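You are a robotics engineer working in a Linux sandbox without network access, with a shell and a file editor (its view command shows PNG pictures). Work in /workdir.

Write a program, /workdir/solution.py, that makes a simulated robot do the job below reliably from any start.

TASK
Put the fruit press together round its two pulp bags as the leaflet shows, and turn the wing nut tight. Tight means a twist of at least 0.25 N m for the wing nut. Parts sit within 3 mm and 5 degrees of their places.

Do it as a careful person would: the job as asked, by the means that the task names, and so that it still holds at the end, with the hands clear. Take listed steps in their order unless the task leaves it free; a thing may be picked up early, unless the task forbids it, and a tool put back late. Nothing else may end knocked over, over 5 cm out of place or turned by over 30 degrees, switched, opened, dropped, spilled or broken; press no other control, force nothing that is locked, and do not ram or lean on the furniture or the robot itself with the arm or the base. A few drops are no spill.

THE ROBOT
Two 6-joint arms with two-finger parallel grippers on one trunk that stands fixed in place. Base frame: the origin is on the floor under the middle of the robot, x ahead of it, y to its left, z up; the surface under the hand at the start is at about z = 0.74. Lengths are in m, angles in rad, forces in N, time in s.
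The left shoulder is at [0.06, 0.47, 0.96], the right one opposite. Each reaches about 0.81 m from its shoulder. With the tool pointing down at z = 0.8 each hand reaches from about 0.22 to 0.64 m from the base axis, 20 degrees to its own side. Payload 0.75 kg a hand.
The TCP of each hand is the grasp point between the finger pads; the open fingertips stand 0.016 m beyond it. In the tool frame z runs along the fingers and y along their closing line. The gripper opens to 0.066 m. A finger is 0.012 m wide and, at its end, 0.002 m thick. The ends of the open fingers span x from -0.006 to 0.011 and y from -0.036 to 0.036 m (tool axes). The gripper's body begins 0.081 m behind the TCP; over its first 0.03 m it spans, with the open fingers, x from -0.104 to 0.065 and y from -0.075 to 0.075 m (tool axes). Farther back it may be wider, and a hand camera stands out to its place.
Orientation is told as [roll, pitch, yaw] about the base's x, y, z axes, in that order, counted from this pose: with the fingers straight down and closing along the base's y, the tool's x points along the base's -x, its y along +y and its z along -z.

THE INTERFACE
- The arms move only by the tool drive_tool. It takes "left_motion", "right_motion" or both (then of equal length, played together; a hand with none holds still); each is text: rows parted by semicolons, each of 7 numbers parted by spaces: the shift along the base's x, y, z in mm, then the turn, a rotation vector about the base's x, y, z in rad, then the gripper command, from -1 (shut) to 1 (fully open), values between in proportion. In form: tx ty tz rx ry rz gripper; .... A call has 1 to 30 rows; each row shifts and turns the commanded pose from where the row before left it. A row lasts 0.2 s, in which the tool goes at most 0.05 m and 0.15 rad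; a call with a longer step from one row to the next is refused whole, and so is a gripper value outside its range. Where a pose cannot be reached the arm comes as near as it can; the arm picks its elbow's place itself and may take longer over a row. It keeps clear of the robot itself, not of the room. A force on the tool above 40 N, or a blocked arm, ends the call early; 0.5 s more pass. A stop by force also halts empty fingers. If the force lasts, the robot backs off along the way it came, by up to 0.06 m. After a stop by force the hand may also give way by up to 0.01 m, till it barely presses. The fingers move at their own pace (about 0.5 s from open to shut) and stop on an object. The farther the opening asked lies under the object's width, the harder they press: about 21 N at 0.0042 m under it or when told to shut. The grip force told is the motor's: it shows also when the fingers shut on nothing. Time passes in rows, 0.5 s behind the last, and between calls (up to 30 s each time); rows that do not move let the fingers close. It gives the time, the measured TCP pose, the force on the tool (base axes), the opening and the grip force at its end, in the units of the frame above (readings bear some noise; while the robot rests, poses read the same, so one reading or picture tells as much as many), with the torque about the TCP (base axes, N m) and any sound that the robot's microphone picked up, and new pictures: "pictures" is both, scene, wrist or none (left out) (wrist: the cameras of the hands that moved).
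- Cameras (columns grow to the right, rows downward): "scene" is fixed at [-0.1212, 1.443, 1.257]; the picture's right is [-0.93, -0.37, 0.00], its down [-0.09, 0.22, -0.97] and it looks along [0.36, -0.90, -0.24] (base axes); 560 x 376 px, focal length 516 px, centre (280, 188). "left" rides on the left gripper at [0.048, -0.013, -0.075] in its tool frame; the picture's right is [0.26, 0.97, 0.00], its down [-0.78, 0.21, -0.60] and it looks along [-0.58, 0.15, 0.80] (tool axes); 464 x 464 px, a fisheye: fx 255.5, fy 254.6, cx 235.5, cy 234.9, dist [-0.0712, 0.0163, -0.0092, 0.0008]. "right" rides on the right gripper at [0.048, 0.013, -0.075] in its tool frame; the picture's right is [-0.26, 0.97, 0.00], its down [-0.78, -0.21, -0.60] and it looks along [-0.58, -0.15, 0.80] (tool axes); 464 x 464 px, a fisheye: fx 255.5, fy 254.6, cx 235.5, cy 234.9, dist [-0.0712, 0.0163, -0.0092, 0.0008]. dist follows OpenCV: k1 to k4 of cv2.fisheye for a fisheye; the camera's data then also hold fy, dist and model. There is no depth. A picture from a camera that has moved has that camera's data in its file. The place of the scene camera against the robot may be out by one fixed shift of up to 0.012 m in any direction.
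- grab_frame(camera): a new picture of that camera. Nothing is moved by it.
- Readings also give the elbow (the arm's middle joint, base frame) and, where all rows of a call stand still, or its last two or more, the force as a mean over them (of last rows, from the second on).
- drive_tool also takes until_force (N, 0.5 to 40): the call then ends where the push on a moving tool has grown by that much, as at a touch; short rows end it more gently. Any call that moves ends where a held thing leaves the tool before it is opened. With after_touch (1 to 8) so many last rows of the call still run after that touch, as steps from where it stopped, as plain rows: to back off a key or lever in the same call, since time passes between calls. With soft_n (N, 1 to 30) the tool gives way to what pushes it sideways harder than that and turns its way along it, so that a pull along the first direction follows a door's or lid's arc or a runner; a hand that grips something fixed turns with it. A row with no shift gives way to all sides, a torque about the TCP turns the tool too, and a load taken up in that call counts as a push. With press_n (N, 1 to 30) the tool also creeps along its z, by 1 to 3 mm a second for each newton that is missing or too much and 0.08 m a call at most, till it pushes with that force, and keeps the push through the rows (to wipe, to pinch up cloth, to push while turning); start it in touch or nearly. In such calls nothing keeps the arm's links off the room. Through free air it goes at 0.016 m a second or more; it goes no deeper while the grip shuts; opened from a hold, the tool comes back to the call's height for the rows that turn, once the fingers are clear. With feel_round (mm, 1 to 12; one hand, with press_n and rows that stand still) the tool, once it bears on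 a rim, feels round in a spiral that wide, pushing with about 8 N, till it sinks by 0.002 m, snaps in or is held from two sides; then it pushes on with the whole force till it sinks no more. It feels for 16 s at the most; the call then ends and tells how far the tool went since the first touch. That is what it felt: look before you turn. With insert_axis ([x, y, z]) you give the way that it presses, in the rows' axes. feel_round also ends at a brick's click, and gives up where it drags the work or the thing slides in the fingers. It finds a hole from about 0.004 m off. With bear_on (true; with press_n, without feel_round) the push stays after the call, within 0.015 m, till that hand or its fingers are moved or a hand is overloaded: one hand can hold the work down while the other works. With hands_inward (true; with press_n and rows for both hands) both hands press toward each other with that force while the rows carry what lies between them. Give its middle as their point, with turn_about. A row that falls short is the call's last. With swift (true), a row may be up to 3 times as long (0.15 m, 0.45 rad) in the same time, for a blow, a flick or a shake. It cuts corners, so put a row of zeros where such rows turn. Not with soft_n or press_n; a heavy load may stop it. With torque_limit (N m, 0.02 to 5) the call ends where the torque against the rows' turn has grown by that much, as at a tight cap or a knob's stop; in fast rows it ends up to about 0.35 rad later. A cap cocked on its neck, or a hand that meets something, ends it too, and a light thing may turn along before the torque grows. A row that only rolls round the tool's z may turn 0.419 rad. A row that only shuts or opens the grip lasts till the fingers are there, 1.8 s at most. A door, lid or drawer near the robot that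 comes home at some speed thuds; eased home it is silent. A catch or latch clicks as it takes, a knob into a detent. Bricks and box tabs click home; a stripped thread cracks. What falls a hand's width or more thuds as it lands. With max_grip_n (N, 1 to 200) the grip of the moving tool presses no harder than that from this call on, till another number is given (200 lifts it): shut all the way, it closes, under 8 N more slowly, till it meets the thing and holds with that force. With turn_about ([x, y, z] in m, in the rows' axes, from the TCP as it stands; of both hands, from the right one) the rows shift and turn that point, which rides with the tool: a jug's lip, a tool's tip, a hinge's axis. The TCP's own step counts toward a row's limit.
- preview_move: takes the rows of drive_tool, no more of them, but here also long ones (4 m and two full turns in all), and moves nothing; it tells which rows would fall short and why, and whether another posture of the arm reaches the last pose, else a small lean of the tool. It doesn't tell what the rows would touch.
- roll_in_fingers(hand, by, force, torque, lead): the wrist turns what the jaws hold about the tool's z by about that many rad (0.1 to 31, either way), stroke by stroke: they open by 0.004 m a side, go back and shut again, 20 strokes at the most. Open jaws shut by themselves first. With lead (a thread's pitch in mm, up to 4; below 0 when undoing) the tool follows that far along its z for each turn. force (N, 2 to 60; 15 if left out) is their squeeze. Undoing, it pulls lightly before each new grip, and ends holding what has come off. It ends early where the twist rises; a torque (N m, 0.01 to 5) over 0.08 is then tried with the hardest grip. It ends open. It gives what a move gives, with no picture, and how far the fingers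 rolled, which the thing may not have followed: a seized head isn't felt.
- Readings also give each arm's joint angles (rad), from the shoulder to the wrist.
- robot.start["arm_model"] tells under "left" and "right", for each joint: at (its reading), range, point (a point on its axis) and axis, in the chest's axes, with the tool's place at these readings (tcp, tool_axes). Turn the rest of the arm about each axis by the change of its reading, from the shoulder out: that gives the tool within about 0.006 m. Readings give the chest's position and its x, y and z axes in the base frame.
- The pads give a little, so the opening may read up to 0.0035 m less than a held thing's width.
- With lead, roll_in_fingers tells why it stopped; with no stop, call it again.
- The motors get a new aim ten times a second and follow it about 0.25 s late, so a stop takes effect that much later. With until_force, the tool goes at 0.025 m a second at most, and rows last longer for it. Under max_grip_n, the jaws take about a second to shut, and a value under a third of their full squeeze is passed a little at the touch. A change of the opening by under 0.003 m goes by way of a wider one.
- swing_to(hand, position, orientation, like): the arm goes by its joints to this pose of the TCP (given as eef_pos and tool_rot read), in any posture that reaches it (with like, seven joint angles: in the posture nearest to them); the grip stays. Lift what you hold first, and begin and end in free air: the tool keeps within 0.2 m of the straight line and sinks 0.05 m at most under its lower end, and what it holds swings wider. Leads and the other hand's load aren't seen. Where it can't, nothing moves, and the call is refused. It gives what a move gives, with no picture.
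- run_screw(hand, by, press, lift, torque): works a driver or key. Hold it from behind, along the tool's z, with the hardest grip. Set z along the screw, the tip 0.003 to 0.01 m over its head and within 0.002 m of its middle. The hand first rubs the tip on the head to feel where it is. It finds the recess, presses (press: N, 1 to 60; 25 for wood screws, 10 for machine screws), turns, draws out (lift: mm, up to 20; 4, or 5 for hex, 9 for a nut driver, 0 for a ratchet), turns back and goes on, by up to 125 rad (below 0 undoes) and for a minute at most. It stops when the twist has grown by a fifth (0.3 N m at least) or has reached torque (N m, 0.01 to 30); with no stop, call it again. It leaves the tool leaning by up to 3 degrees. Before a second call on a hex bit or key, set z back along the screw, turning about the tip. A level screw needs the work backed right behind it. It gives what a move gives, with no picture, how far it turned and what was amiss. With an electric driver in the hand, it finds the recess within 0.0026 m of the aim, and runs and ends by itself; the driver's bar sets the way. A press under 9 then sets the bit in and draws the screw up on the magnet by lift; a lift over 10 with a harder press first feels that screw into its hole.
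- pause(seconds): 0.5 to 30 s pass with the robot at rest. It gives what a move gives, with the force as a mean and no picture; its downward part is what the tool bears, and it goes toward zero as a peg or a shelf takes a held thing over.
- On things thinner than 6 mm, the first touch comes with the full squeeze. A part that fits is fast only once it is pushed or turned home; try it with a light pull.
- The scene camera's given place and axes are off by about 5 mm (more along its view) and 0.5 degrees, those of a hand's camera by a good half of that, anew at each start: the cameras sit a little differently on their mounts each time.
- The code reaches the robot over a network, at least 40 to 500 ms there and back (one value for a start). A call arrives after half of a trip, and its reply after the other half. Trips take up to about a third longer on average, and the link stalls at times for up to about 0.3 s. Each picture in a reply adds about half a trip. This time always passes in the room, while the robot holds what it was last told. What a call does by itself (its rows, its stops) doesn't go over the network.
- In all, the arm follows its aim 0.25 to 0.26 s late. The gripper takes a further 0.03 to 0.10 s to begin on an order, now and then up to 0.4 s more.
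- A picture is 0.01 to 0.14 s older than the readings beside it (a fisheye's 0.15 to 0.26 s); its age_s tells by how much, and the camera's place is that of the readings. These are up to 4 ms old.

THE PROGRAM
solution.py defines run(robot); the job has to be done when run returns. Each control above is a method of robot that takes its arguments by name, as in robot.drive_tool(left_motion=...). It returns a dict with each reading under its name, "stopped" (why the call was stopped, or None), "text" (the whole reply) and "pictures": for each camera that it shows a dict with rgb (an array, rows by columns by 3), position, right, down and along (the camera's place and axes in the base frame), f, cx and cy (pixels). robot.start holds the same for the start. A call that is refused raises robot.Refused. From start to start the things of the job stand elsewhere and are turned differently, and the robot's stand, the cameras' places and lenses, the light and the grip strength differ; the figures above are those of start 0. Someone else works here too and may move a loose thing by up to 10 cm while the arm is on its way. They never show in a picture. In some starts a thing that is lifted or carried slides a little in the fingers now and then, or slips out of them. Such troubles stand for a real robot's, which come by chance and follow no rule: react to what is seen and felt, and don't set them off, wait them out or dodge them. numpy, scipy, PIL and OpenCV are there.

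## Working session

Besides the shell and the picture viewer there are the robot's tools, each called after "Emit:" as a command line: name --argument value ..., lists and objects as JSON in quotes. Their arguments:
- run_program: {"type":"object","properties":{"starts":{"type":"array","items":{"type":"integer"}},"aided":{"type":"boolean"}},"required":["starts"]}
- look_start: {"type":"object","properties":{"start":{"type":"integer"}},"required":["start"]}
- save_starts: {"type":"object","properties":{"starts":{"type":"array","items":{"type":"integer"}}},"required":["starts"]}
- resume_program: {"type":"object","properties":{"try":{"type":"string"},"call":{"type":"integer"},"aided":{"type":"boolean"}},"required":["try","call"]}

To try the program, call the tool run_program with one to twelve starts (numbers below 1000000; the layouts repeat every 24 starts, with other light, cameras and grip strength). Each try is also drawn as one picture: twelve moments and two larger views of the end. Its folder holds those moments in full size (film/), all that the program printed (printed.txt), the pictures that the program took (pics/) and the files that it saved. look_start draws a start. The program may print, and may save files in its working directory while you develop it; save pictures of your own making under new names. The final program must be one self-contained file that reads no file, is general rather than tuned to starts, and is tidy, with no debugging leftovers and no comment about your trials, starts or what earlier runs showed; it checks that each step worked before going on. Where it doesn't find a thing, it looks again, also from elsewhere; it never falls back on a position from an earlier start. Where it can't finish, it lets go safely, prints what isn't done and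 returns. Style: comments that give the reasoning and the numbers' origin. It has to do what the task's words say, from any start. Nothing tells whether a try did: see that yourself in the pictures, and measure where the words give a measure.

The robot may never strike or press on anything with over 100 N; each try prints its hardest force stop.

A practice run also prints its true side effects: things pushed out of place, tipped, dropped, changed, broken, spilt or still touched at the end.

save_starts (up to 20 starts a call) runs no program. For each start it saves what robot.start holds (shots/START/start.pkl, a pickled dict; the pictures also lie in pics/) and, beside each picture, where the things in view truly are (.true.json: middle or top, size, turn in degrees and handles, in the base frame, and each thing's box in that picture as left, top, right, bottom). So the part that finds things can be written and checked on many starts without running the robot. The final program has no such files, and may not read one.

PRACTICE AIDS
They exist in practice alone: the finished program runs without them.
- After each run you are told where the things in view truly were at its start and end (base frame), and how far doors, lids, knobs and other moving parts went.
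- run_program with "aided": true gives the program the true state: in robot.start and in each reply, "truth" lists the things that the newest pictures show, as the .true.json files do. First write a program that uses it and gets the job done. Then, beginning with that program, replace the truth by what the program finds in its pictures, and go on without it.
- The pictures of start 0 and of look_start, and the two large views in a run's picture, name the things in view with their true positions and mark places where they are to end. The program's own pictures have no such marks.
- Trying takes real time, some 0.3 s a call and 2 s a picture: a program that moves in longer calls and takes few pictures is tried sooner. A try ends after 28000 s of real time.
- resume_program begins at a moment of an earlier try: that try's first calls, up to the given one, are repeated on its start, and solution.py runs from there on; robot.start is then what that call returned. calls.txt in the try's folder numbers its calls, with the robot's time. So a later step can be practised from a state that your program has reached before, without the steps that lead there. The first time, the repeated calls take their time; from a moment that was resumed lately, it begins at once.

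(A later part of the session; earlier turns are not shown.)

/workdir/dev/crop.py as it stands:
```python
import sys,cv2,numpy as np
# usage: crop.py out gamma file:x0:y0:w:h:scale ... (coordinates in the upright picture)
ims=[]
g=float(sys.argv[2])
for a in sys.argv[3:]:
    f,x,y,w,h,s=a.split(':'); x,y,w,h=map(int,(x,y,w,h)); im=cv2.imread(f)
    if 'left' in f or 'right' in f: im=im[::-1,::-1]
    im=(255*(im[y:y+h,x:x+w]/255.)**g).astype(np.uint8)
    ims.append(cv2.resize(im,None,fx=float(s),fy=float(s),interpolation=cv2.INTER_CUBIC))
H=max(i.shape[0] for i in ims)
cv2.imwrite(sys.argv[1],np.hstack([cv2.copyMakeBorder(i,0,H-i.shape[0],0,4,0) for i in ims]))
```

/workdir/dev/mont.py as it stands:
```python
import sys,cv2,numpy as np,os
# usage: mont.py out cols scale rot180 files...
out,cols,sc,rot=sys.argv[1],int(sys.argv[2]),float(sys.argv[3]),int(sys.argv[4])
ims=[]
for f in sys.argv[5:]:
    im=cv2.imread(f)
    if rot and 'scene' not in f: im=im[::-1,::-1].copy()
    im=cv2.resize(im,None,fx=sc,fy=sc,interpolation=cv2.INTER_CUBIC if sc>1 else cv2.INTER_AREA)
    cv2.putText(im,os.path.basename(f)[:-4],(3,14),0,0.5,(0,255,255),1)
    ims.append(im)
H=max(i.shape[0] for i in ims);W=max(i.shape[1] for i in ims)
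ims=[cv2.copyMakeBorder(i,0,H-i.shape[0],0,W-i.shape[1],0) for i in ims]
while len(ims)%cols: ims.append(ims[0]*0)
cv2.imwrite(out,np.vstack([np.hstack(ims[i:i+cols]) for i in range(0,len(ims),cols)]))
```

Emit:
run_program --starts '[2,7,11]' --aided true

```text
start 2: the program ran to its end; ended at 67 s after 58 calls; force stops 0; side effects: none; picture: runs/006_start2/film.png
truly, at the start (base frame, m): press pan middle [0.45, 0.02, 0.84], turned -90.0 degrees; drain screen middle [0.277, -0.183, 0.761], turned -133.0 degrees; pulp bag middle [0.623, 0.427, 0.78], turned 0.0 degrees; pulp bag middle [0.365, 0.196, 0.79], turned 84.0 degrees; stave middle [0.54, 0.418, 0.805], turned -90.0 degrees; stave middle [0.54, 0.346, 0.805], turned -90.0 degrees; stave middle [0.54, 0.274, 0.805], turned -90.0 degrees; stave middle [0.54, 0.202, 0.805], turned -90.0 degrees; stave middle [0.475, 0.418, 0.805], turned -90.0 degrees; stave middle [0.475, 0.346, 0.805], turned -90.0 degrees; stave middle [0.475, 0.274, 0.805], turned -90.0 degrees; stave middle [0.475, 0.202, 0.805], turned -90.0 degrees; basket hoop middle [0.48, -0.225, 0.77], turned -90.0 degrees; pressing plate middle [0.337, -0.416, 0.774], turned 10.0 degrees; thrust washer middle [0.393, 0.544, 0.743], turned -178.0 degrees; wing nut middle [0.455, 0.484, 0.758], turned -8.0 degrees
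truly, at the end (base frame, m): press pan middle [0.419, -0.01, 0.84], turned -84.0 degrees; drain screen middle [0.277, -0.183, 0.761], turned -133.0 degrees; pulp bag middle [0.623, 0.427, 0.78], turned 0.0 degrees; pulp bag middle [0.365, 0.196, 0.79], turned 84.0 degrees; stave middle [0.54, 0.418, 0.805], turned -90.0 degrees; stave middle [0.54, 0.346, 0.805], turned -90.0 degrees; stave middle [0.54, 0.274, 0.805], turned -90.0 degrees; stave middle [0.54, 0.202, 0.805], turned -90.0 degrees; stave middle [0.475, 0.418, 0.805], turned -90.0 degrees; stave middle [0.475, 0.346, 0.805], turned -90.0 degrees; stave middle [0.475, 0.274, 0.805], turned -90.0 degrees; stave middle [0.475, 0.202, 0.805], turned -90.0 degrees; basket hoop middle [0.48, -0.225, 0.77], turned -90.0 degrees; pressing plate middle [0.337, -0.416, 0.774], turned 10.0 degrees; thrust washer middle [0.393, 0.544, 0.743], turned -178.0 degrees; wing nut middle [0.455, 0.484, 0.758], turned -8.0 degrees
.396, -4.538]", "stopped in row 3 (right hand): the force on the tool changed by as much as was asked; the commanded pose now lies on the row's line, as far along as the tool got"]
["right joints allow a turn about the tool's z of: [1.396, -4.538]", "stopped in row 3 (right hand): the force on the tool changed by as much as was asked; the commanded pose now lies on the row's line, as far along as the tool got"] [0.3896, -0.0578, 0.7938]
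6 r cmd [ 0.39  -0.058  0.794] err [-3.4 -0.3  2.7] [-0.003 -0.     0.   ] F [-7.0, -6.6, 1.9] op 0.043  t 11.6 real 1.5
7 r cmd [ 0.39  -0.058  0.798] err [-4.1 -1.3 -1.5] [-0.008  0.005  0.002] F [-4.1, -3.9, 0.0] op 0.043  t 12.6 real 1.1
8 r cmd [ 0.39  -0.058  0.798] err [2.  3.3 3.4] [ 0.014 -0.006 -0.005] F [3.6, 5.3, 0.4] op 0.0062  t 14.4 real 3.8
9 r cmd [ 0.382 -0.067  0.798] err [7.9 8.8 3.4] [ 0.024 -0.015 -0.011] F [17.2, 20.9, -0.2] op 0.0062  t 15.9 real 3.4
[([0.445, 0.016, 0.84], -88.0, 0)]
10 r cmd [ 0.375 -0.077  0.798] err [9.4 7.9 3.7] [ 0.025 -0.016 -0.014] F [16.2, 19.8, -0.5] op 0.0057  t 17.4 real 3.0
[([0.437, 0.008, 0.84], -86.0, 0)]
11 r cmd [ 0.367 -0.086  0.798] err [8.9 6.7 4.1] [ 0.025 -0.016 -0.016] F [15.0, 19.1, -1.3] op 0.0055  t 18.8 real 2.9
[([0.428, -0.002, 0.84], -85.0, 0)]
12 r cmd [ 0.36  -0.095  0.798] err [9.7 7.9 4.3] [ 0.022 -0.014 -0.016] F [16.0, 18.4, -2.1] op 0.0053  t 20.3 real 2.9
[([0.42, -0.009, 0.84], -84.0, 0)]
13 r cmd [ 0.372 -0.08   0.798] err [-2.2 -8.2  4.3] [-0.016  0.017 -0.016] F [-10.1, -13.9, 7.4] op 0.0048  t 21.4 real 1.9
14 r cmd [ 0.372 -0.08   0.798] err [-0.2 -4.1  4.9] [-0.005  0.004 -0.009] F [-5.4, -6.9, 1.5] op 0.0428  t 23.0 real 1.7
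15 r cmd [ 0.372 -0.08   0.968] err [ 0.1 -2.6 -9.1] [-0.023  0.019 -0.004] F [0.3, -0.3, -4.8] op 0.043  t 24.8 real 2.9
t: 26.9
left_eef_pos: [0.4035, 0.3493, 1.0755]
left_tool_rot: [0.007, 0.018, 0.0]
left_force: [-1.2, -0.2, 0.5]
left_wrist_torque: [-0.04, -0.05, 0.02]
left_opening: 0.066
left_finger_force: 0.0
left_joint angles: [0.339, 0.03, 0.0, 1.485, 0.0, 1.648, 0.339]
left_elbow: [0.125, 0.4471, 1.258]
right_eef_pos: [0.418, -0.1192, 0.9651]
right_tool_rot: [0.007, -0.579, 0.782]
right_force: [6.1, 7.9, -0.7]
right_wrist_torque: [-0.05, 0.11, -0.06]
right_opening: 0.043
right_finger_force: 0.0
right_joint angles: [0.771, 0.185, 0.0, 1.768, 0.021, 0.611, -0.026]
right_elbow: [0.1421, -0.3911, 1.244]
chest position: [0.0, -0.0001, 0.96]
chest axes: [[1.0, 0.0, 0.0], [0.0, 1.0, 0.0], [0.0, 0.0, 1.0]]
23:22:50

start 7: the program ran to its end; ended at 68 s after 58 calls; force stops 0; side effects: none; picture: runs/006_start7/film.png
truly, at the start (base frame, m): press pan middle [0.475, -0.023, 0.84], turned -93.0 degrees; drain screen middle [0.335, -0.228, 0.761], turned -78.0 degrees; pulp bag middle [0.327, 0.38, 0.79], turned -157.0 degrees; pulp bag middle [0.668, 0.405, 0.78], turned 87.0 degrees; stave middle [0.59, 0.368, 0.805], turned -90.0 degrees; stave middle [0.59, 0.296, 0.805], turned -90.0 degrees; stave middle [0.59, 0.224, 0.805], turned -90.0 degrees; stave middle [0.59, 0.152, 0.805], turned -90.0 degrees; stave middle [0.525, 0.368, 0.805], turned -90.0 degrees; stave middle [0.525, 0.296, 0.805], turned -90.0 degrees; stave middle [0.525, 0.224, 0.805], turned -90.0 degrees; stave middle [0.525, 0.152, 0.805], turned -90.0 degrees; basket hoop middle [0.542, -0.265, 0.77], turned -178.0 degrees; pressing plate middle [0.452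, -0.441, 0.775], turned 55.0 degrees; thrust washer middle [0.27, -0.105, 0.743], turned -97.0 degrees; wing nut middle [0.46, 0.445, 0.758], turned -162.0 degrees
truly, at the end (base frame, m): press pan middle [0.444, -0.049, 0.84], turned -86.0 degrees; drain screen middle [0.335, -0.228, 0.761], turned -78.0 degrees; pulp bag middle [0.327, 0.38, 0.79], turned -157.0 degrees; pulp bag middle [0.668, 0.405, 0.78], turned 87.0 degrees; stave middle [0.59, 0.368, 0.805], turned -90.0 degrees; stave middle [0.59, 0.296, 0.805], turned -90.0 degrees; stave middle [0.59, 0.224, 0.805], turned -90.0 degrees; stave middle [0.59, 0.152, 0.805], turned -90.0 degrees; stave middle [0.525, 0.368, 0.805], turned -90.0 degrees; stave middle [0.525, 0.296, 0.805], turned -90.0 degrees; stave middle [0.525, 0.224, 0.805], turned -90.0 degrees; stave middle [0.525, 0.152, 0.805], turned -90.0 degrees; basket hoop middle [0.542, -0.265, 0.77], turned -178.0 degrees; pressing plate middle [0.452, -0.441, 0.775], turned 55.0 degrees; thrust washer middle [0.27, -0.105, 0.743], turned -97.0 degrees; wing nut middle [0.46, 0.445, 0.758], turned -162.0 degrees
ped in row 2 (right hand): the force on the tool changed by as much as was asked; the commanded pose now lies on the row's line, as far along as the tool got"]
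["right joints allow a turn about the tool's z of: [1.396, -4.538]", "stopped in row 2 (right hand): the force on the tool changed by as much as was asked; the commanded pose now lies on the row's line, as far along as the tool got"] [0.4106, -0.0943, 0.7975]
6 r cmd [ 0.411 -0.094  0.798] err [-3.1  0.8  2.3] [-0.001  0.001 -0.001] F [-4.9, -5.0, 1.6] op 0.0431  t 11.5 real 1.6
7 r cmd [ 0.411 -0.094  0.802] err [-4.2 -0.5 -2.1] [-0.008  0.007 -0.001] F [-3.6, -3.5, -0.1] op 0.0431  t 12.6 real 1.1
8 r cmd [ 0.411 -0.094  0.802] err [0.7 3.2 2.3] [ 0.012 -0.001 -0.008] F [1.0, 1.8, 0.2] op 0.0087  t 14.4 real 3.5
9 r cmd [ 0.402 -0.103  0.802] err [8.  8.2 2.3] [ 0.02  -0.014 -0.011] F [15.3, 17.5, 0.1] op 0.0087  t 15.9 real 2.6
[([0.473, -0.026, 0.84], -92.0, 0)]
10 r cmd [ 0.394 -0.112  0.802] err [10.3  6.1  2.7] [ 0.018 -0.016 -0.015] F [15.7, 15.4, 0.4] op 0.0076  t 17.4 real 3.0
[([0.463, -0.033, 0.84], -89.0, 0)]
11 r cmd [ 0.386 -0.121  0.802] err [11.4  6.   2.7] [ 0.019 -0.018 -0.014] F [17.4, 16.9, -0.7] op 0.0073  t 18.9 real 3.1
[([0.455, -0.04, 0.84], -87.0, 0)]
12 r cmd [ 0.378 -0.129  0.802] err [11.3  6.   3.2] [ 0.019 -0.018 -0.016] F [16.5, 16.2, -2.3] op 0.007  t 20.4 real 2.9
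[([0.445, -0.048, 0.84], -86.0, 0)]
13 r cmd [ 0.392 -0.115  0.802] err [-2.8 -8.   2.9] [-0.016  0.019 -0.02 ] F [-9.5, -11.6, 6.2] op 0.0064  t 21.5 real 2.0
14 r cmd [ 0.392 -0.115  0.802] err [-0.  -4.8  3.7] [-0.007  0.011 -0.011] F [-7.5, -8.7, 5.9] op 0.0412  t 23.1 real 2.3
15 r cmd [ 0.392 -0.115  0.972] err [ 4.2 -0.2 -8.7] [-0.017  0.021 -0.008] F [-0.1, 0.0, -3.9] op 0.0423  t 25.1 real 3.3
t: 27.4
left_eef_pos: [0.4444, 0.3333, 1.028]
left_tool_rot: [0.009, 0.017, -0.002]
left_force: [0.5, 1.1, 0.7]
left_wrist_torque: [-0.02, 0.07, -0.02]
left_opening: 0.0661
left_finger_force: 0.1
left_joint angles: [0.344, 0.182, 0.0, 1.445, -0.002, 1.536, 0.34]
left_elbow: [0.1659, 0.4319, 1.2441]
right_eef_pos: [0.4176, -0.1191, 0.964]
right_tool_rot: [0.005, -0.573, 0.782]
right_force: [5.8, 6.6, -0.3]
right_wrist_torque: [-0.09, 0.1, -0.1]
right_opening: 0.0423
right_finger_force: 0.0
right_joint angles: [0.771, 0.188, 0.0, 1.765, 0.019, 0.616, -0.024]
right_elbow: [0.1419, -0.3899, 1.2439]
chest position: [-0.0001, -0.0001, 0.96]
chest axes: [[1.0, 0.0, 0.0], [0.0, 1.0, 0.0], [0.0, 0.0, 1.0]]
23:22:52

start 11: the program ran to its end; ended at 70 s after 58 calls; force stops 0; side effects: none; picture: runs/006_start11/film.png
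truly, at the start (base frame, m): press pan middle [0.476, -0.036, 0.84], turned -82.0 degrees; drain screen middle [0.373, -0.283, 0.761], turned -164.0 degrees; pulp bag middle [0.427, 0.228, 0.79], turned -56.0 degrees; pulp bag middle [0.69, 0.342, 0.78], turned -51.0 degrees; stave middle [0.59, 0.368, 0.805], turned -90.0 degrees; stave middle [0.59, 0.296, 0.805], turned -90.0 degrees; stave middle [0.59, 0.224, 0.805], turned -90.0 degrees; stave middle [0.59, 0.152, 0.805], turned -90.0 degrees; stave middle [0.525, 0.368, 0.805], turned -90.0 degrees; stave middle [0.525, 0.296, 0.805], turned -90.0 degrees; stave middle [0.525, 0.224, 0.805], turned -90.0 degrees; stave middle [0.525, 0.152, 0.805], turned -90.0 degrees; basket hoop middle [0.525, -0.298, 0.77], turned -88.0 degrees; pressing plate middle [0.381, -0.512, 0.772], turned 3.0 degrees; thrust washer middle [0.292, 0.133, 0.75], turned -121.0 degrees; wing nut middle [0.377, 0.426, 0.758], turned -173.0 degrees
truly, at the end (base frame, m): press pan middle [0.44, -0.063, 0.84], turned -75.0 degrees; drain screen middle [0.373, -0.283, 0.761], turned -164.0 degrees; pulp bag middle [0.427, 0.228, 0.79], turned -56.0 degrees; pulp bag middle [0.69, 0.342, 0.78], turned -51.0 degrees; stave middle [0.59, 0.368, 0.805], turned -90.0 degrees; stave middle [0.59, 0.296, 0.805], turned -90.0 degrees; stave middle [0.59, 0.224, 0.805], turned -90.0 degrees; stave middle [0.59, 0.152, 0.805], turned -90.0 degrees; stave middle [0.525, 0.368, 0.805], turned -90.0 degrees; stave middle [0.525, 0.296, 0.805], turned -90.0 degrees; stave middle [0.525, 0.224, 0.805], turned -90.0 degrees; stave middle [0.525, 0.152, 0.805], turned -90.0 degrees; basket hoop middle [0.525, -0.298, 0.77], turned -88.0 degrees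; pressing plate middle [0.381, -0.512, 0.772], turned 3.0 degrees; thrust washer middle [0.292, 0.133, 0.75], turned -121.0 degrees; wing nut middle [0.377, 0.426, 0.758], turned -173.0 degrees
8]", "stopped in row 2 (right hand): the force on the tool changed by as much as was asked; the commanded pose now lies on the row's line, as far along as the tool got"]
["right joints allow a turn about the tool's z of: [1.396, -4.538]", "stopped in row 2 (right hand): the force on the tool changed by as much as was asked; the commanded pose now lies on the row's line, as far along as the tool got"] [0.4066, -0.1066, 0.7952]
6 r cmd [ 0.407 -0.107  0.795] err [-3.6 -0.4  2. ] [-0.003  0.004  0.005] F [-6.2, -4.3, 1.0] op 0.043  t 12.0 real 1.7
7 r cmd [ 0.407 -0.107  0.799] err [-4.5 -1.2 -1.9] [-0.008  0.01   0.003] F [-3.5, -3.3, -1.8] op 0.043  t 13.1 real 1.2
8 r cmd [ 0.407 -0.107  0.799] err [2.8 5.4 3.9] [ 0.02  -0.011 -0.004] F [5.8, 6.6, 0.3] op 0.0054  t 15.1 real 3.9
9 r cmd [ 0.398 -0.115  0.799] err [8.1 7.7 4.2] [ 0.027 -0.017 -0.009] F [16.0, 16.6, 0.5] op 0.0049  t 16.8 real 3.1
[([0.469, -0.041, 0.84], -79.0, 0)]
10 r cmd [ 0.39  -0.124  0.799] err [10.   6.5  4.6] [ 0.027 -0.02  -0.012] F [14.7, 14.1, -0.2] op 0.0044  t 18.3 real 3.3
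[([0.459, -0.048, 0.84], -76.0, 0)]
11 r cmd [ 0.382 -0.133  0.799] err [10.4  6.1  4.9] [ 0.029 -0.021 -0.014] F [16.8, 16.5, -1.7] op 0.0041  t 19.9 real 3.4
[([0.45, -0.055, 0.84], -75.0, 0)]
12 r cmd [ 0.373 -0.141  0.799] err [9.8 6.  5.4] [ 0.027 -0.02  -0.011] F [16.4, 15.5, -0.3] op 0.0041  t 21.4 real 3.1
[([0.44, -0.063, 0.84], -75.0, 0)]
13 r cmd [ 0.387 -0.127  0.799] err [-3.6 -7.7  5.5] [-0.009  0.014 -0.009] F [-12.9, -13.2, 12.9] op 0.0036  t 22.5 real 1.9
14 r cmd [ 0.387 -0.127  0.799] err [-2.  -6.8  2.5] [-0.013  0.01  -0.006] F [-9.2, -10.8, 9.7] op 0.0405  t 24.2 real 2.3
15 r cmd [ 0.387 -0.127  0.969] err [ 1.  -1.9 -8.9] [-0.018  0.014 -0.004] F [0.3, -0.5, -4.1] op 0.0427  t 26.1 real 3.1
t: 28.2
left_eef_pos: [0.3913, 0.3034, 1.053]
left_tool_rot: [0.005, 0.017, 0.0]
left_force: [0.2, -0.1, -0.1]
left_wrist_torque: [0.04, 0.0, 0.01]
left_opening: 0.066
left_finger_force: 0.0
left_joint angles: [0.464, 0.051, 0.0, 1.532, 0.003, 1.578, 0.464]
left_elbow: [0.127, 0.4367, 1.2571]
right_eef_pos: [0.4175, -0.1189, 0.9644]
right_tool_rot: [0.003, -0.573, 0.78]
right_force: [5.3, 7.1, -0.4]
right_wrist_torque: [0.0, 0.14, -0.1]
right_opening: 0.0427
right_finger_force: 0.1
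right_joint angles: [0.773, 0.187, 0.0, 1.765, 0.014, 0.618, -0.019]
right_elbow: [0.1421, -0.3899, 1.2441]
chest position: [0.0001, 0.0001, 0.96]
chest axes: [[1.0, 0.0, 0.0], [0.0, 1.0, 0.0], [0.0, 0.0, 1.0]]
23:22:56
```

```bash
cd /workdir
mkdir -p src; cat > src/10_geometry.py <<'E'
# ---------------------------------------------------------------- geometry
DEG = np.pi / 180
UP = np.array([0.0, 0.0, 1.0])


def rot(w):
    return Rotation.from_rotvec(w).as_matrix()


def rotvec(R):
    return Rotation.from_matrix(R).as_rotvec()


def rx(a):
    c, s = math.cos(a), math.sin(a)
    return np.array([[1, 0, 0], [0, c, -s], [0, s, c]])


def ry(a):
    c, s = math.cos(a), math.sin(a)
    return np.array([[c, 0, s], [0, 1, 0], [-s, 0, c]])


def rz(a):
    c, s = math.cos(a), math.sin(a)
    return np.array([[c, -s, 0], [s, c, 0], [0, 0, 1]])


def pose(p=(0, 0, 0), R=None):
    T = np.eye(4)
    T[:3, 3] = p
    if R is not None:
        T[:3, :3] = R
    return T


def inv(T):
    return pose(-T[:3, :3].T @ T[:3, 3], T[:3, :3].T)


def apply(T, points):
    return np.asarray(points) @ T[:3, :3].T + T[:3, 3]


def shifted(T, d):
    return pose(T[:3, 3] + d, T[:3, :3])


def nudged(T, x):
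    """T shifted by x[:3] and turned by x[3:] about its own origin, both in the outer axes."""
    return pose(T[:3, 3] + x[:3], rot(x[3:]) @ T[:3, :3])


def gap(A, B):
    """The nudge that takes B to A."""
    return np.r_[A[:3, 3] - B[:3, 3], rotvec(A[:3, :3] @ B[:3, :3].T)]


def unit(v):
    v = np.asarray(v, float)
    return v / (np.linalg.norm(v, axis=-1, keepdims=True) + 1e-12)


def wrap(a, period=2 * np.pi):
    return (a + period / 2) % period - period / 2


def heading(a):
    return np.array([math.cos(a), math.sin(a), 0.0])


def yaw_of(T):
    return math.atan2(T[1, 0] - T[0, 1], T[0, 0] + T[1, 1])


def tilt_of(T):
    return math.acos(np.clip(T[2, 2], -1, 1))


E
cat > dev/base.py <<'E'
import math, numpy as np, cv2, pickle, json, sys, os, time, itertools
from scipy.spatial.transform import Rotation
from scipy.spatial import ConvexHull
from scipy.optimize import least_squares
from numpy.linalg import norm
np.set_printoptions(suppress=True,linewidth=170,precision=4)
exec(open('/workdir/src/10_geometry.py').read())
class Cam:
    def __init__(s,c,rgb=None):
        s.rgb=c['rgb'] if rgb is None else rgb; s.c=c
        s.T=pose(c['position'],Rotation.from_matrix(np.array([c['right'],c['down'],c['along']]).T).as_matrix())
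        s.f=np.array([c['f'],c.get('fy',c['f'])]); s.o=np.array([c['cx'],c['cy']]); s.k=c.get('dist')
        s.img=cv2.GaussianBlur(s.rgb.astype(np.float32),(0,0),0.6)
    def px(s,P):
        if s.k is None: return P[...,:2]/P[...,2:]*s.f+s.o
        r=norm(P[...,:2],axis=-1)+1e-12; t=np.arctan2(r,P[...,2]); k=s.k; t2=t*t
        return P[...,:2]*(t*(1+t2*(k[0]+t2*(k[1]+t2*(k[2]+t2*k[3]))))/r)[...,None]*s.f+s.o
    def ray(s,u):
        d=(np.asarray(u,float)-s.o)/s.f; r=norm(d,axis=-1)+1e-12; t=r.copy(); k=s.k
        for i in range(12): t2=t*t; t=r/(1+t2*(k[0]+t2*(k[1]+t2*(k[2]+t2*k[3]))))
        return np.concatenate([d*(np.sin(t)/r)[...,None],np.cos(t)[...,None]],-1)
def load(f):
    return Cam(json.load(open(f+'.json')),cv2.imread(f+'.png')[:,:,::-1].copy())
class Shape:
    def __init__(s): s.P=[];s.D=[];s.solids=[];s.cyl=[]
    def line(s,a,b,T=np.eye(4),step=0.003):
        a,b=np.array(a,float),np.array(b,float); n=max(2,int(norm(b-a)/step)); t=(np.arange(n)+.5)/n
        s.P+=list(apply(T,a+t[:,None]*(b-a))); s.D+=[T[:3,:3]@unit(b-a)]*n
    def arc(s,r,z,T=np.eye(4),a0=0,a1=2*np.pi,n=48):
        a=a0+(a1-a0)*(np.arange(n)+.5)/n
        s.P+=list(apply(T,np.c_[r*np.cos(a),r*np.sin(a),0*a+z])); s.D+=list(np.c_[-np.sin(a),np.cos(a),0*a]@T[:3,:3].T)
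    def seg(s,a,b,T=np.eye(4),n=6):
        a,b=np.array(a,float),np.array(b,float); t=(np.arange(n)+.5)/n
        s.P+=list(apply(T,a+t[:,None]*(b-a))); s.D+=[T[:3,:3]@unit(b-a)]*n
    def solid(s,lo,hi,T=np.eye(4),ri=0,ro=9): s.solids.append((inv(T),np.array(lo,float),np.array(hi,float),ri,ro))
    def tube(s,ri,ro,z0,z1,T=np.eye(4),n=48,sil=8,bottom=True,top=True):
        s.solid([-9,-9,z0],[9,9,z1],T,ri,ro)
        for z in [z0]*bottom+[z1]*top:
            s.arc(ro,z,T,n=n)
            if ri: s.arc(ri,z,T,n=n)
        if sil: s.cyl.append((T,ro,z0,z1,sil))
    def box(s,lo,hi,T=np.eye(4),n=(6,6,6),bottom=True):
        s.solid(lo,hi,T); c=np.array([lo,hi])
        for ax in range(3):
            for i,j in itertools.product((0,1),(0,1)):
                a=np.zeros(3); a[(ax+1)%3]=c[i,(ax+1)%3]; a[(ax+2)%3]=c[j,(ax+2)%3]; b=a.copy(); a[ax]=lo[ax]; b[ax]=hi[ax]
                if not bottom and ax<2 and a[2]==lo[2]: continue
                if n[ax]: s.seg(a,b,T,n[ax])
    def edges(s,eye):
        P=list(s.P);D=list(s.D)
        for T,r,z0,z1,n in s.cyl:
            e=apply(inv(T),eye); a=np.arctan2(e[1],e[0]); b=np.arccos(min(1,r/np.hypot(e[0],e[1])))
            z=z0+(z1-z0)*(np.arange(n)+.5)/n
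            for c in (a+b,a-b):
                P+=list(apply(T,np.c_[0*z+r*np.cos(c),0*z+r*np.sin(c),z])); D+=[T[:3,2]]*n
        return np.array(P),np.array(D)
    def hides(s,eye,P,m=0.0003):
        h=np.zeros(len(P),bool)
        for Ti,lo,hi,ri,ro in s.solids:
            e=apply(Ti,eye); d=apply(Ti,P)-e; d[np.abs(d)<1e-9]=1e-9
            a=(lo+m-e)/d;b=(hi-m-e)/d; t0=np.maximum(np.minimum(a,b).max(1),0);t1=np.minimum(np.maximum(a,b).min(1),1)
            tm=np.clip(-(d[:,:2]@e[:2])/(d[:,:2]**2).sum(1),t0,t1); r=lambda t:norm(e[:2]+t[:,None]*d[:,:2],axis=1)
            h|=(t0<t1)&(r(tm)<ro-m)&(np.maximum(r(t0),r(t1))>ri+m*(ri>0))
        return h
def cands(cam,u,nrm,L):
    o=np.arange(-L-1,L+1.1,0.5); tg=nrm[:,::-1]*[1,-1]
    pr=sum(cv2.remap(cam.img,*(u[:,None]+o[None,:,None]*nrm[:,None]+k*tg[:,None]).astype(np.float32).transpose(2,0,1),cv2.INTER_LINEAR) for k in(-1,0,1))/3
    g=norm(pr[:,2:]-pr[:,:-2],axis=2); o=o[1:-1]; lv=pr[:,1:-1].mean(2)
    a,b,c=g[:,:-2],g[:,1:-1],g[:,2:]; pk=(b>a)&(b>=c)
    return o[1:-1]+0.5*np.clip(0.5*(a-c)/(a-2*b+c-1e-9),-.5,.5), pk*b/(lv[:,1:-1]+30)
def fmask(cam):
    im=cam.img; mx=im.max(2); m=((mx<75)&(mx-im.min(2)<0.36*mx+4)).astype(np.uint8)
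    m=cv2.morphologyEx(m,cv2.MORPH_OPEN,np.ones((9,9))); return cv2.dilate(m,np.ones((9,9)))>0
def bundle(build,par,free,cams,Ts,sig=(6,4,3,2,1.5,1,1,0.8),prior=(0.02,0.1),pw=0.003,verbose=True):
    """Ts: object in camera frames."""
    par=dict(par); Ts=list(Ts); T0=list(Ts); par0=dict(par); masks=[fmask(c) for c in cams]
    for sg in sig:
        sh=build(par); data=[]
        fr=free if sg<=2 else []
        shs=[build(dict(par,**{k:par[k]+1e-5})) for k in fr]
        for cam,T,mk in zip(cams,Ts,masks):
            eye=inv(T)[:3,3]; P,Dn=sh.edges(eye); u=cam.px(apply(T,P)); t=cam.px(apply(T,P+1e-4*Dn))-u
            ok=~sh.hides(eye,P)&(u>4).all(1)&(u<459).all(1)&(norm(u-cam.o,axis=1)<235); ui=np.clip(u,0,463).astype(int); ok&=~mk[ui[:,1],ui[:,0]]
            P,u,t=P[ok],u[ok],unit(t[ok]); n=t[:,::-1]*[1,-1]
            off,st=cands(cam,u,n,max(3,int(2.5*sg)))
            Jp=[((cam.px(apply(nudged(T,1e-5*e),P))-u)*n).sum(1)/1e-5 for e in np.eye(6)]
            Jq=[((cam.px(apply(T,s2.edges(eye)[0][ok]))-u)*n).sum(1)/1e-5 for s2 in shs]
            data.append((np.array(Jp+Jq).T,off,np.minimum(st,0.4)))
        N=6*len(cams)+len(fr); x=np.zeros(N)
        for it in range(8):
            H=np.zeros((N,N));g=np.zeros(N);res=[]
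            for i,(J,off,st) in enumerate(data):
                idx=np.r_[6*i:6*i+6,6*len(cams):N]; d=off-(J@x[idx])[:,None]; w=st**2*np.exp(-.5*(d/sg)**2); W=w.sum(1)
                r=(w*d).sum(1)/(W+1e-12); W=W/(W+0.003)
                H[np.ix_(idx,idx)]+=J.T@(J*W[:,None]); g[idx]+=J.T@(W*r); res.append((np.sqrt((W*r*r).sum()/W.sum()),W.mean()))
                pr=1/np.repeat(prior,3)**2; H[idx[:6],idx[:6]]+=pr; g[idx[:6]]-=pr*(x[idx[:6]]+gap(Ts[i],T0[i]))
            for j,k in enumerate(fr): H[N-len(fr)+j,N-len(fr)+j]+=1/pw**2; g[N-len(fr)+j]-=(x[N-len(fr)+j]+par[k]-par0[k])/pw**2
            x+=np.linalg.solve(H,g)
        Ts=[nudged(T,x[6*i:6*i+6]) for i,T in enumerate(Ts)]
        for j,k in enumerate(fr): par[k]+=x[6*len(cams)+j]
    if verbose:
        C=np.sqrt(np.diag(np.linalg.inv(H)))*0.5
        print(' '.join('%s=%.2f(%.2f)'%(k,par[k]*1000,1000*C[6*len(cams)+j]) for j,k in enumerate(fr))); print('rms/found',np.round(res,2).tolist())
    return par,Ts
def overlay(cam,items,S=3,box=None,gam=0.7):
    im=cv2.resize((255*(cam.rgb/255.)**gam).astype(np.uint8),None,fx=S,fy=S,interpolation=cv2.INTER_CUBIC); U=[]
    for sh,T in items:
        eye=inv(T)[:3,3]; P,Dn=sh.edges(eye); ok=~sh.hides(eye,P); u=(cam.px(apply(T,P[ok]))+.5)*S-.5; U.append(u)
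        for p in u: cv2.circle(im,(int(p[0]*16),int(p[1]*16)),18,(0,255,255),-1,cv2.LINE_AA,4)
    U=np.clip(np.vstack(U),0,464*S); lo=np.maximum(U.min(0)-25,0).astype(int); hi=(U.max(0)+25).astype(int)
    return im[lo[1]:hi[1],lo[0]:hi[0]][::-1,::-1]
def sheet(ims,out,W=1800):
    rows=[[]]
    for i in ims:
        if sum(j.shape[1] for j in rows[-1])+i.shape[1]>W and rows[-1]: rows.append([])
        rows[-1].append(i)
    R=[np.hstack([cv2.copyMakeBorder(np.ascontiguousarray(i),0,max(j.shape[0] for j in r)-i.shape[0],0,2,0) for i in r]) for r in rows]
    w=max(r.shape[1] for r in R); cv2.imwrite(out,np.vstack([cv2.copyMakeBorder(r,0,2,0,w-r.shape[1],0) for r in R])[:,:,::-1])
def coarse(sh,cam,T,span=30):
    eye=inv(T)[:3,3]; P,Dn=sh.edges(eye); ok=~sh.hides(eye,P); P,Dn=P[ok],Dn[ok]
    im=cv2.GaussianBlur(np.log(cam.img+20),(0,0),1.2); gx=cv2.Sobel(im,cv2.CV_32F,1,0)/8; gy=cv2.Sobel(im,cv2.CV_32F,0,1)/8; mk=fmask(cam); gx[mk]=0;gy[mk]=0
    best=(-1,T)
    for a in np.arange(-span,span+1,2)/255:
      for b in np.arange(-span,span+1,2)/255:
        z=unit(T[:3,3]); e1=unit(np.cross(z,[0,1,0])); T2=pose(R=rot(a*e1+b*np.cross(z,e1)))@T
        u=cam.px(apply(T2,P)); t=unit(cam.px(apply(T2,P+1e-4*Dn))-u); ui=np.clip(np.round(u),0,463).astype(int)
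        X,Y=gx[ui[:,1],ui[:,0]],gy[ui[:,1],ui[:,0]]
        sc=(np.minimum(norm(X*t[:,1:]-Y*t[:,:1],axis=1),0.1)-np.minimum(norm(X*t[:,:1]+Y*t[:,1:],axis=1),0.1)).mean()
        if sc>best[0]: best=(sc,T2)
    return best[1]
E
cat > dev/m_pan.py <<'E'
exec(open('/workdir/dev/base.py').read())
def pan(p):
    s=Shape()
    s.tube(p['ri'],0.105,p['zb'],p['zr'],sil=0,n=96,bottom=False); s.arc(0.105,p['zb'],n=96); s.arc(p['ri'],p['zf'],n=96)
    s.tube(0,0.105,p['zb'],p['zf'],sil=0,top=False,bottom=False)
    s.tube(0,p['rs'],p['zf'],0.2,n=12,sil=30)
    for k in range(8):
        T=pose(R=rz(k*np.pi/4)); a0,a1,a2,a3,w0,w1,z=p['a0'],p['a1'],p['a2'],p['a3'],p['w0'],p['w1'],p['zs']
        s.solid([a0,-w1,p['zf']],[a1,w1,z],T);s.solid([a2,-w1,p['zf']],[a3,w1,z],T);s.solid([a0,w0,p['zf']],[a3,w1,z],T);s.solid([a0,-w1,p['zf']],[a3,-w0,z],T)
        for a,w in((a0,w1),(a1,w0),(a2,w0),(a3,w1)): s.seg([a,-w,z],[a,w,z],T,8)
        for a in(a0,a3): s.seg([a,-w1,p['zf']],[a,w1,p['zf']],T,8)
        for sg in(1,-1):
            s.seg([a1,sg*w0,z],[a2,sg*w0,z],T,3); s.seg([a1,sg*w1,z],[a3,sg*w1,z],T,3); s.seg([a3,sg*w1,p['zf']],[a3,sg*w1,z],T,5)
    return s
if __name__=='__main__':
    par=dict(ri=0.102,zb=0.034,zr=0.056,zf=0.04,rs=0.006,a0=0.0545,a1=0.057,a2=0.067,a3=0.07,w0=0.0205,w1=0.023,zs=0.062)
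    fs=['002_right','003_right','025_right','028_right','031_right','060_left','061_left','005_right']
    cams=[load('/workdir/runs/005_start2/pics/'+f) for f in fs]
    W=pose([0.45,0.02,0.74])
    Ts=[coarse(pan(par),c,inv(c.T)@W) for c in cams]
    par,Ts=bundle(pan,par,list(par),cams,Ts,sig=(6,4,3,2,2,2,1.5,1.5,1,1,0.8,.8))
    for c,T in zip(cams,Ts): g=gap(W@inv(T),c.T); print(np.round(g[:3]*1000,1),np.round(g[3:]/DEG,1))
    sheet([overlay(c,[(pan(par),T)],S=2.5) for c,T in zip(cams,Ts)][1:7],'/workdir/v/a.png')
E
python3 dev/m_pan.py
```

```text
ri=104.96(0.03) zb=39.03(0.17) zr=58.51(0.16) zf=38.71(0.16) rs=6.94(0.03) a0=58.48(0.03) a1=58.50(0.03) a2=69.12(0.03) a3=71.07(0.03) w0=22.68(0.03) w1=23.13(0.03) zs=62.06(0.15)
rms/found [[0.52, 0.92], [0.53, 0.92], [0.59, 0.91], [0.77, 0.85], [0.66, 0.92], [0.67, 0.89], [0.71, 0.79], [0.65, 0.89]]
[-14.7  -7.   -3.9] [1.7 1.4 1.6]
[-14.3  -5.4  -4.5] [1.3 1.1 1.2]
[-14.8  -9.   -1.5] [-0.2  1.5  0.6]
[-12.4  -9.4  -1.1] [0.1 2.2 2.2]
[-17.4  -8.1  -2.4] [0.8 1.3 2. ]
[-30.1  -0.8  -1.7] [-3.7 -3.2  3.1]
[-22.   -3.9   0.4] [-3.5 -1.5  2.7]
[-18.   -6.1  -2.4] [-0.4 -0.6  1.2]
```

View /workdir/v/a.png

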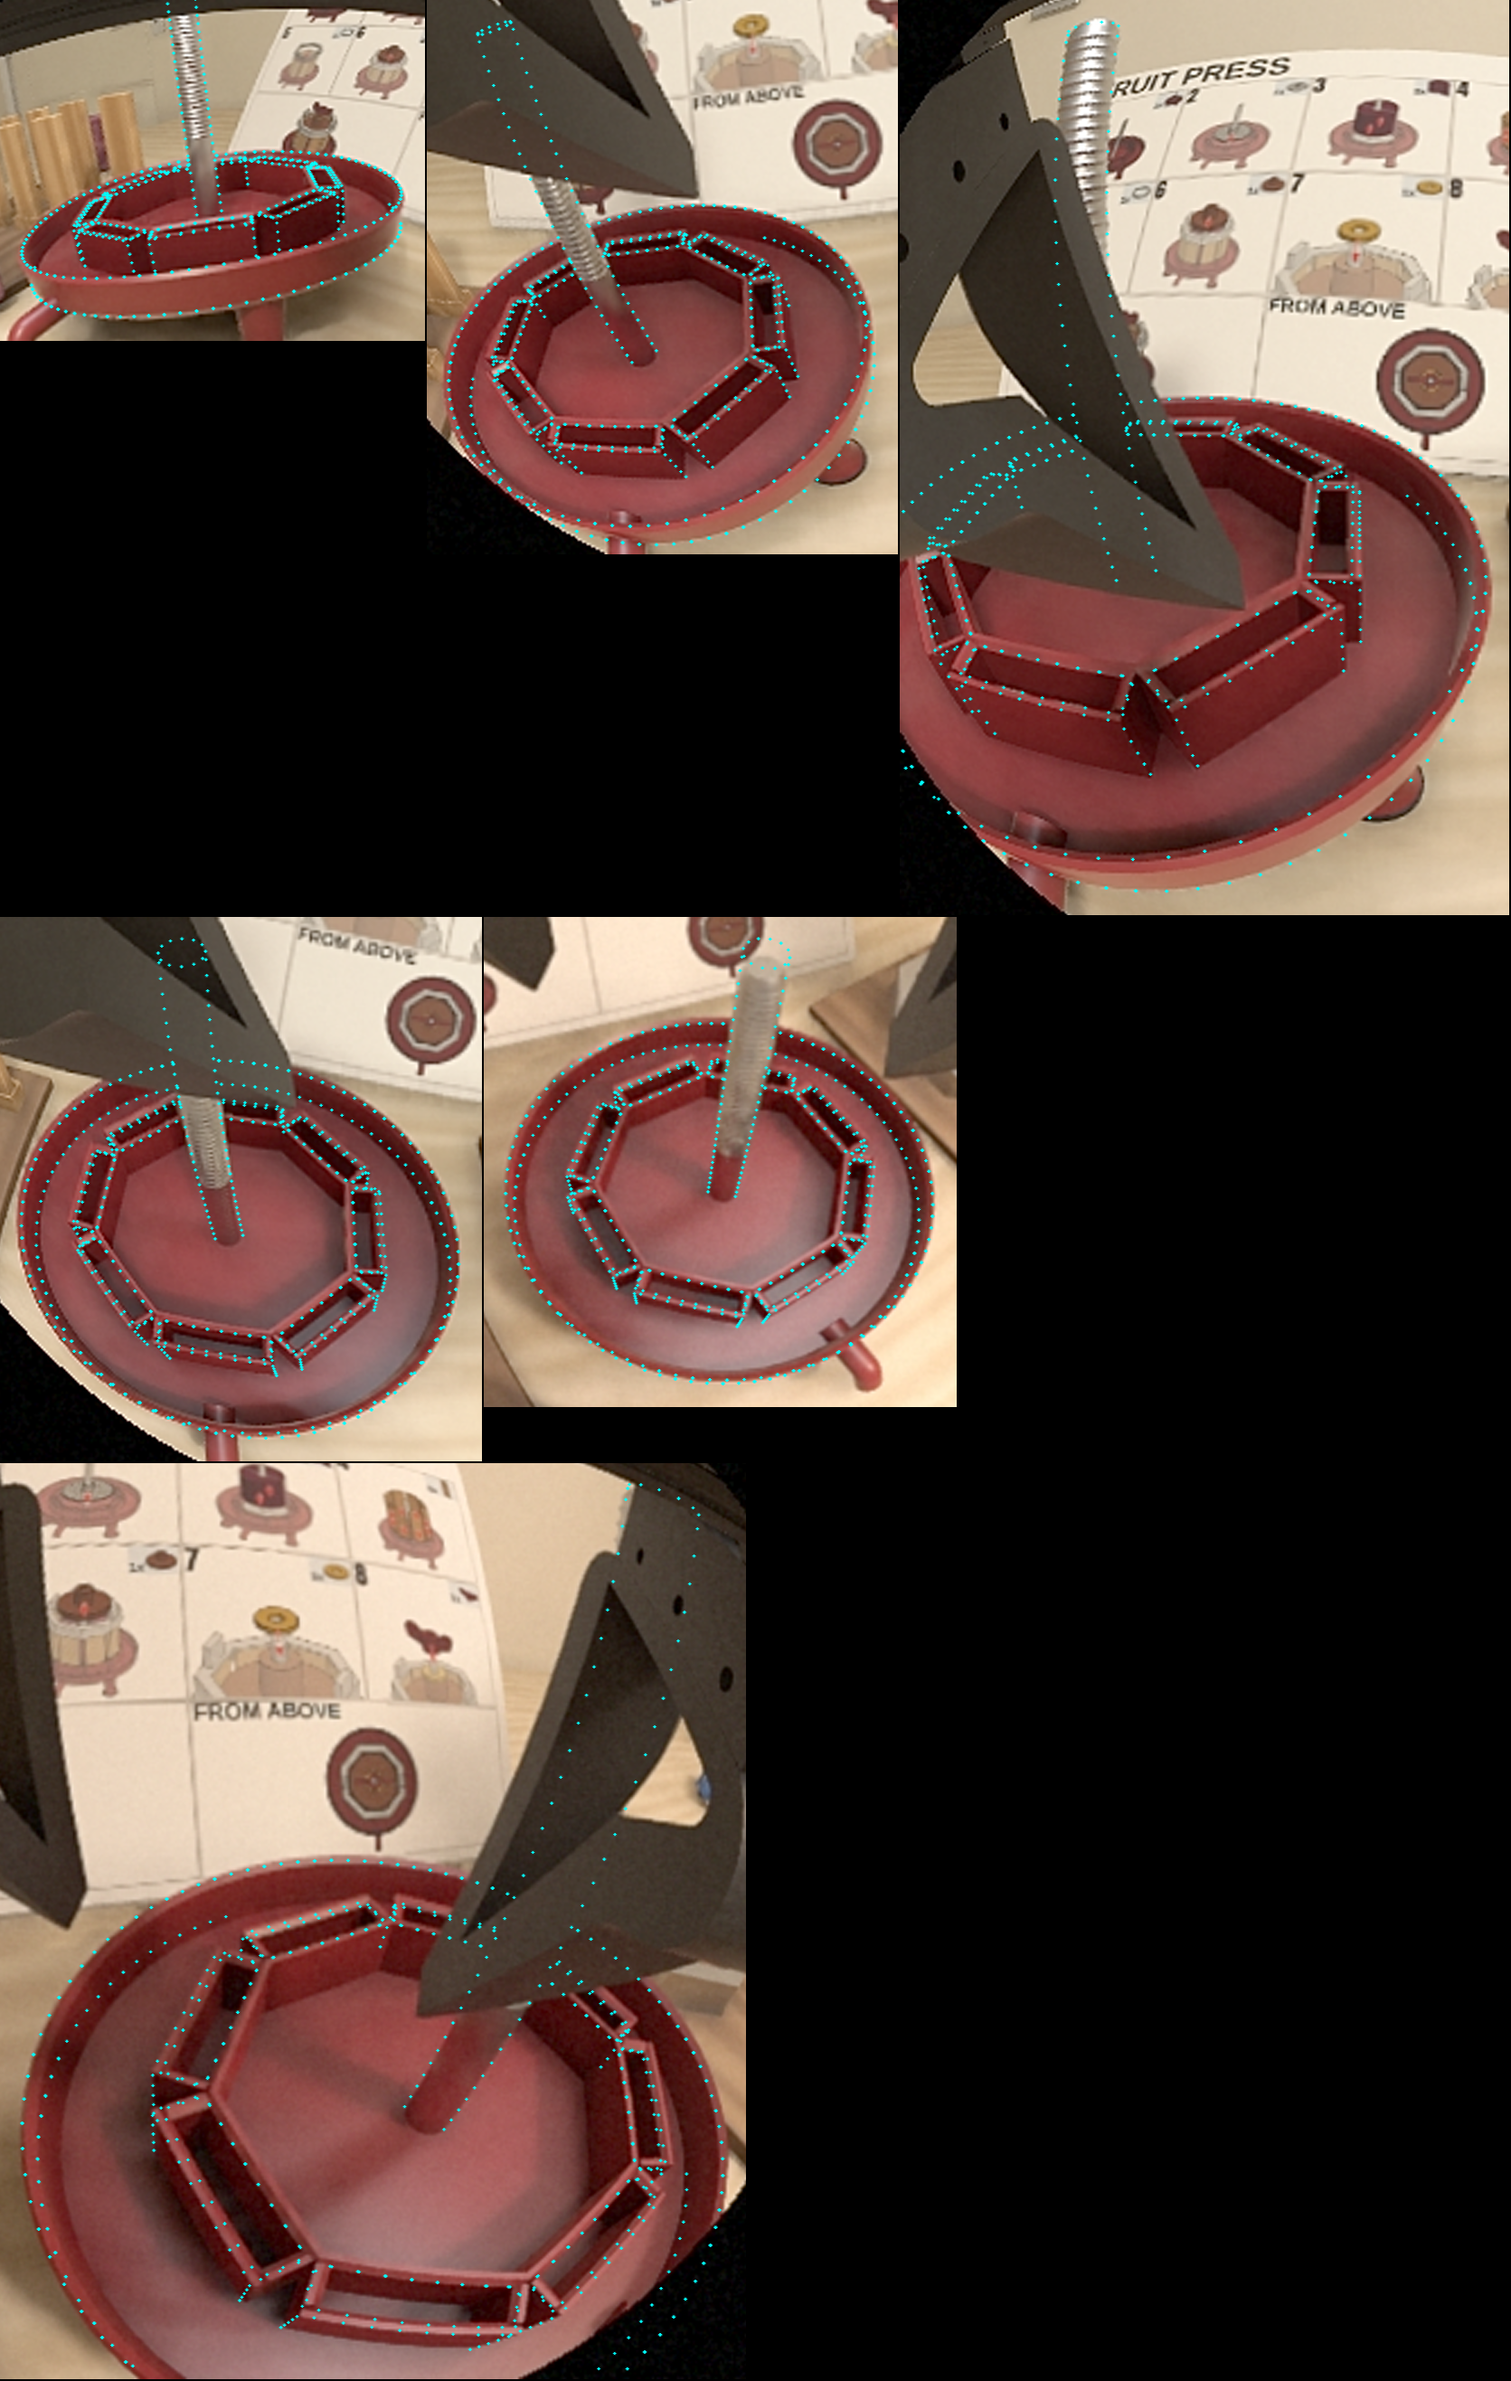

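```bash
cd /workdir; python3 - <<'E'
import re
s=open('dev/base.py').read()
s=s.replace("def __init__(s): s.P=[];s.D=[];s.solids=[];s.cyl=[]","def __init__(s): s.P=[];s.D=[];s.solids=[];s.cyl=[];s.B={}\n    def bright(s,n,b):\n        for i in range(len(s.P)-n,len(s.P)): s.B[i]=b(s.P[i]) if callable(b) else b")
s=s.replace("def cands(cam,u,nrm,L):","def cands(cam,u,nrm,L,pol=None):")
s=s.replace("    a,b,c=g[:,:-2]","    if pol is not None: g=g*((pr[:,2:]-pr[:,:-2]).sum(2)*pol[:,None]>=0)\n    a,b,c=g[:,:-2]")
s=s.replace("            P,u,t=P[ok],u[ok],unit(t[ok]); n=t[:,::-1]*[1,-1]\n            off,st=cands(cam,u,n,max(3,int(2.5*sg)))","            B=np.array([sh.B.get(i,np.zeros(3)) for i in range(len(P))])[ok]\n            P,u,t=P[ok],u[ok],unit(t[ok]); n=t[:,::-1]*[1,-1]\n            off,st=cands(cam,u,n,max(3,int(2.5*sg)),np.sign(((cam.px(apply(T,P+1e-4*B))-u)*n).sum(1).round(9)))")
open('dev/base.py','w').write(s)
E
cat > dev/m_pan.py <<'E'
exec(open('/workdir/dev/base.py').read())
def pan(p):
    s=Shape()
    s.solid([-9,-9,p['zb']],[9,9,p['zr']],ri=p['ri'],ro=0.105); s.arc(0.105,p['zr'],n=96); s.arc(p['ri'],p['zr'],n=96); s.bright(96,lambda P:unit(P*[1,1,0]))
    s.arc(p['rb'],p['zb'],n=96); s.arc(p['rf'],p['zf'],n=96); s.bright(96,lambda P:-unit(P*[1,1,0]))
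    s.solid([-9,-9,p['zb']],[9,9,p['zf']],ro=p['rb'])
    s.tube(0,p['rs'],p['zf'],0.196,n=12,sil=30,top=False,bottom=False); s.arc(p['rs'],p['zf'],n=12); s.arc(p['rt'],0.2,n=24)
    for k in range(8):
        T=pose(R=rz(k*np.pi/4)); a0,a1,a2,a3,w0,w1,z=p['a0'],p['a1'],p['a2'],p['a3'],p['w0'],p['w1'],p['zs']
        s.solid([a0,-w1,p['zf']],[a1,w1,z],T);s.solid([a2,-w1,p['zf']],[a3,w1,z],T);s.solid([a0,w0,p['zf']],[a3,w1,z],T);s.solid([a0,-w1,p['zf']],[a3,-w0,z],T)
        for a,w,b in((a0,w1,1),(a1,w0,-1),(a2,w0,1),(a3,w1,-1)): s.seg([a,-w,z],[a,w,z],T,8); s.bright(8,b*T[:3,0])
        for a,b in((a0,-1),(a3,1)): s.seg([a,-w1,p['zf']],[a,w1,p['zf']],T,8); s.bright(8,b*T[:3,0])
        for sg in(1,-1):
            s.seg([a1,sg*w0,z],[a2,sg*w0,z],T,3); s.bright(3,sg*T[:3,1]); s.seg([a1,sg*w1,z],[a3,sg*w1,z],T,3);s.bright(3,-sg*T[:3,1]); s.seg([a3,sg*w1,p['zf']],[a3,sg*w1,z],T,5)
    return s
if __name__=='__main__':
    par=dict(ri=0.102,rf=0.101,rb=0.104,rt=0.005,zb=0.038,zr=0.058,zf=0.041,rs=0.0065,a0=0.0555,a1=0.0585,a2=0.0685,a3=0.071,w0=0.0205,w1=0.023,zs=0.062)
    fs=['002_right','003_right','025_right','028_right','031_right','060_left','061_left','005_right']
    cams=[load('/workdir/runs/005_start2/pics/'+f) for f in fs]
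    W=pose([0.45,0.02,0.74])
    Ts=[coarse(pan(par),c,inv(c.T)@W) for c in cams]
    par,Ts=bundle(pan,par,list(par),cams,Ts,sig=(6,4,3,2,2,2,1.5,1.5,1,1,0.8,.8,.8,.8))
    for c,T in zip(cams,Ts): g=gap(W@inv(T),c.T); print(np.round(g[:3]*1000,1),np.round(g[3:]/DEG,1))
    pickle.dump((par,Ts),open('/workdir/dev/pan.pkl','wb'))
    ims=[]
    for ci,ks in((3,(4,5,6)),(6,(1,2,3))):
      for k in ks:
        X,Y=np.meshgrid(np.arange(0.048,0.078,0.0001),np.arange(-0.03,0.03,0.0001)); P=np.stack([X,Y,0*X+par['zs']],-1)@rz(k*np.pi/4).T
        u=cams[ci].px(apply(Ts[ci],P)).astype(np.float32); im=cv2.remap(cams[ci].rgb,u[...,0],u[...,1],cv2.INTER_CUBIC); im=np.clip(im*1.8,0,255).astype(np.uint8)
        for x in(55,60,65,70): im[::4,(x-48)*10]=(0,255,255)
        for y in(-25,-20,20,25): im[(y+30)*10,::4]=(0,255,255)
        ims.append(im)
    sheet(ims,'/workdir/v/a.png',1900)
E
python3 dev/m_pan.py
```

```text
ri=105.03(0.04) rf=99.13(0.05) rb=105.64(0.09) rt=5.76(0.08) zb=39.57(0.20) zr=60.71(0.10) zf=42.87(0.11) rs=6.91(0.03) a0=55.17(0.03) a1=58.57(0.03) a2=68.24(0.03) a3=71.38(0.03) w0=20.48(0.03) w1=23.76(0.03) zs=64.30(0.10)
rms/found [[0.56, 0.89], [0.53, 0.86], [0.47, 0.92], [0.63, 0.88], [0.46, 0.94], [0.56, 0.87], [0.61, 0.83], [0.74, 0.76]]
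[-14.3  -4.1  -4. ] [1.6 1.1 1.4]
[-13.8  -3.3  -3.3] [1.2 0.9 1.1]
[-13.4  -6.8  -1.9] [-1.   1.1  0.8]
[-12.1  -6.6  -1.4] [-0.5  1.8  1.2]
[-11.8  -5.2   0.1] [-0.1  2.5  2.3]
[-22.   -6.9   4. ] [-2.  -1.5  2.6]
[-20.8  -6.2   3.7] [-2.1 -1.3  2.3]
[-13.1  -6.1  -2.8] [-0.1 -0.8  1.7]
```

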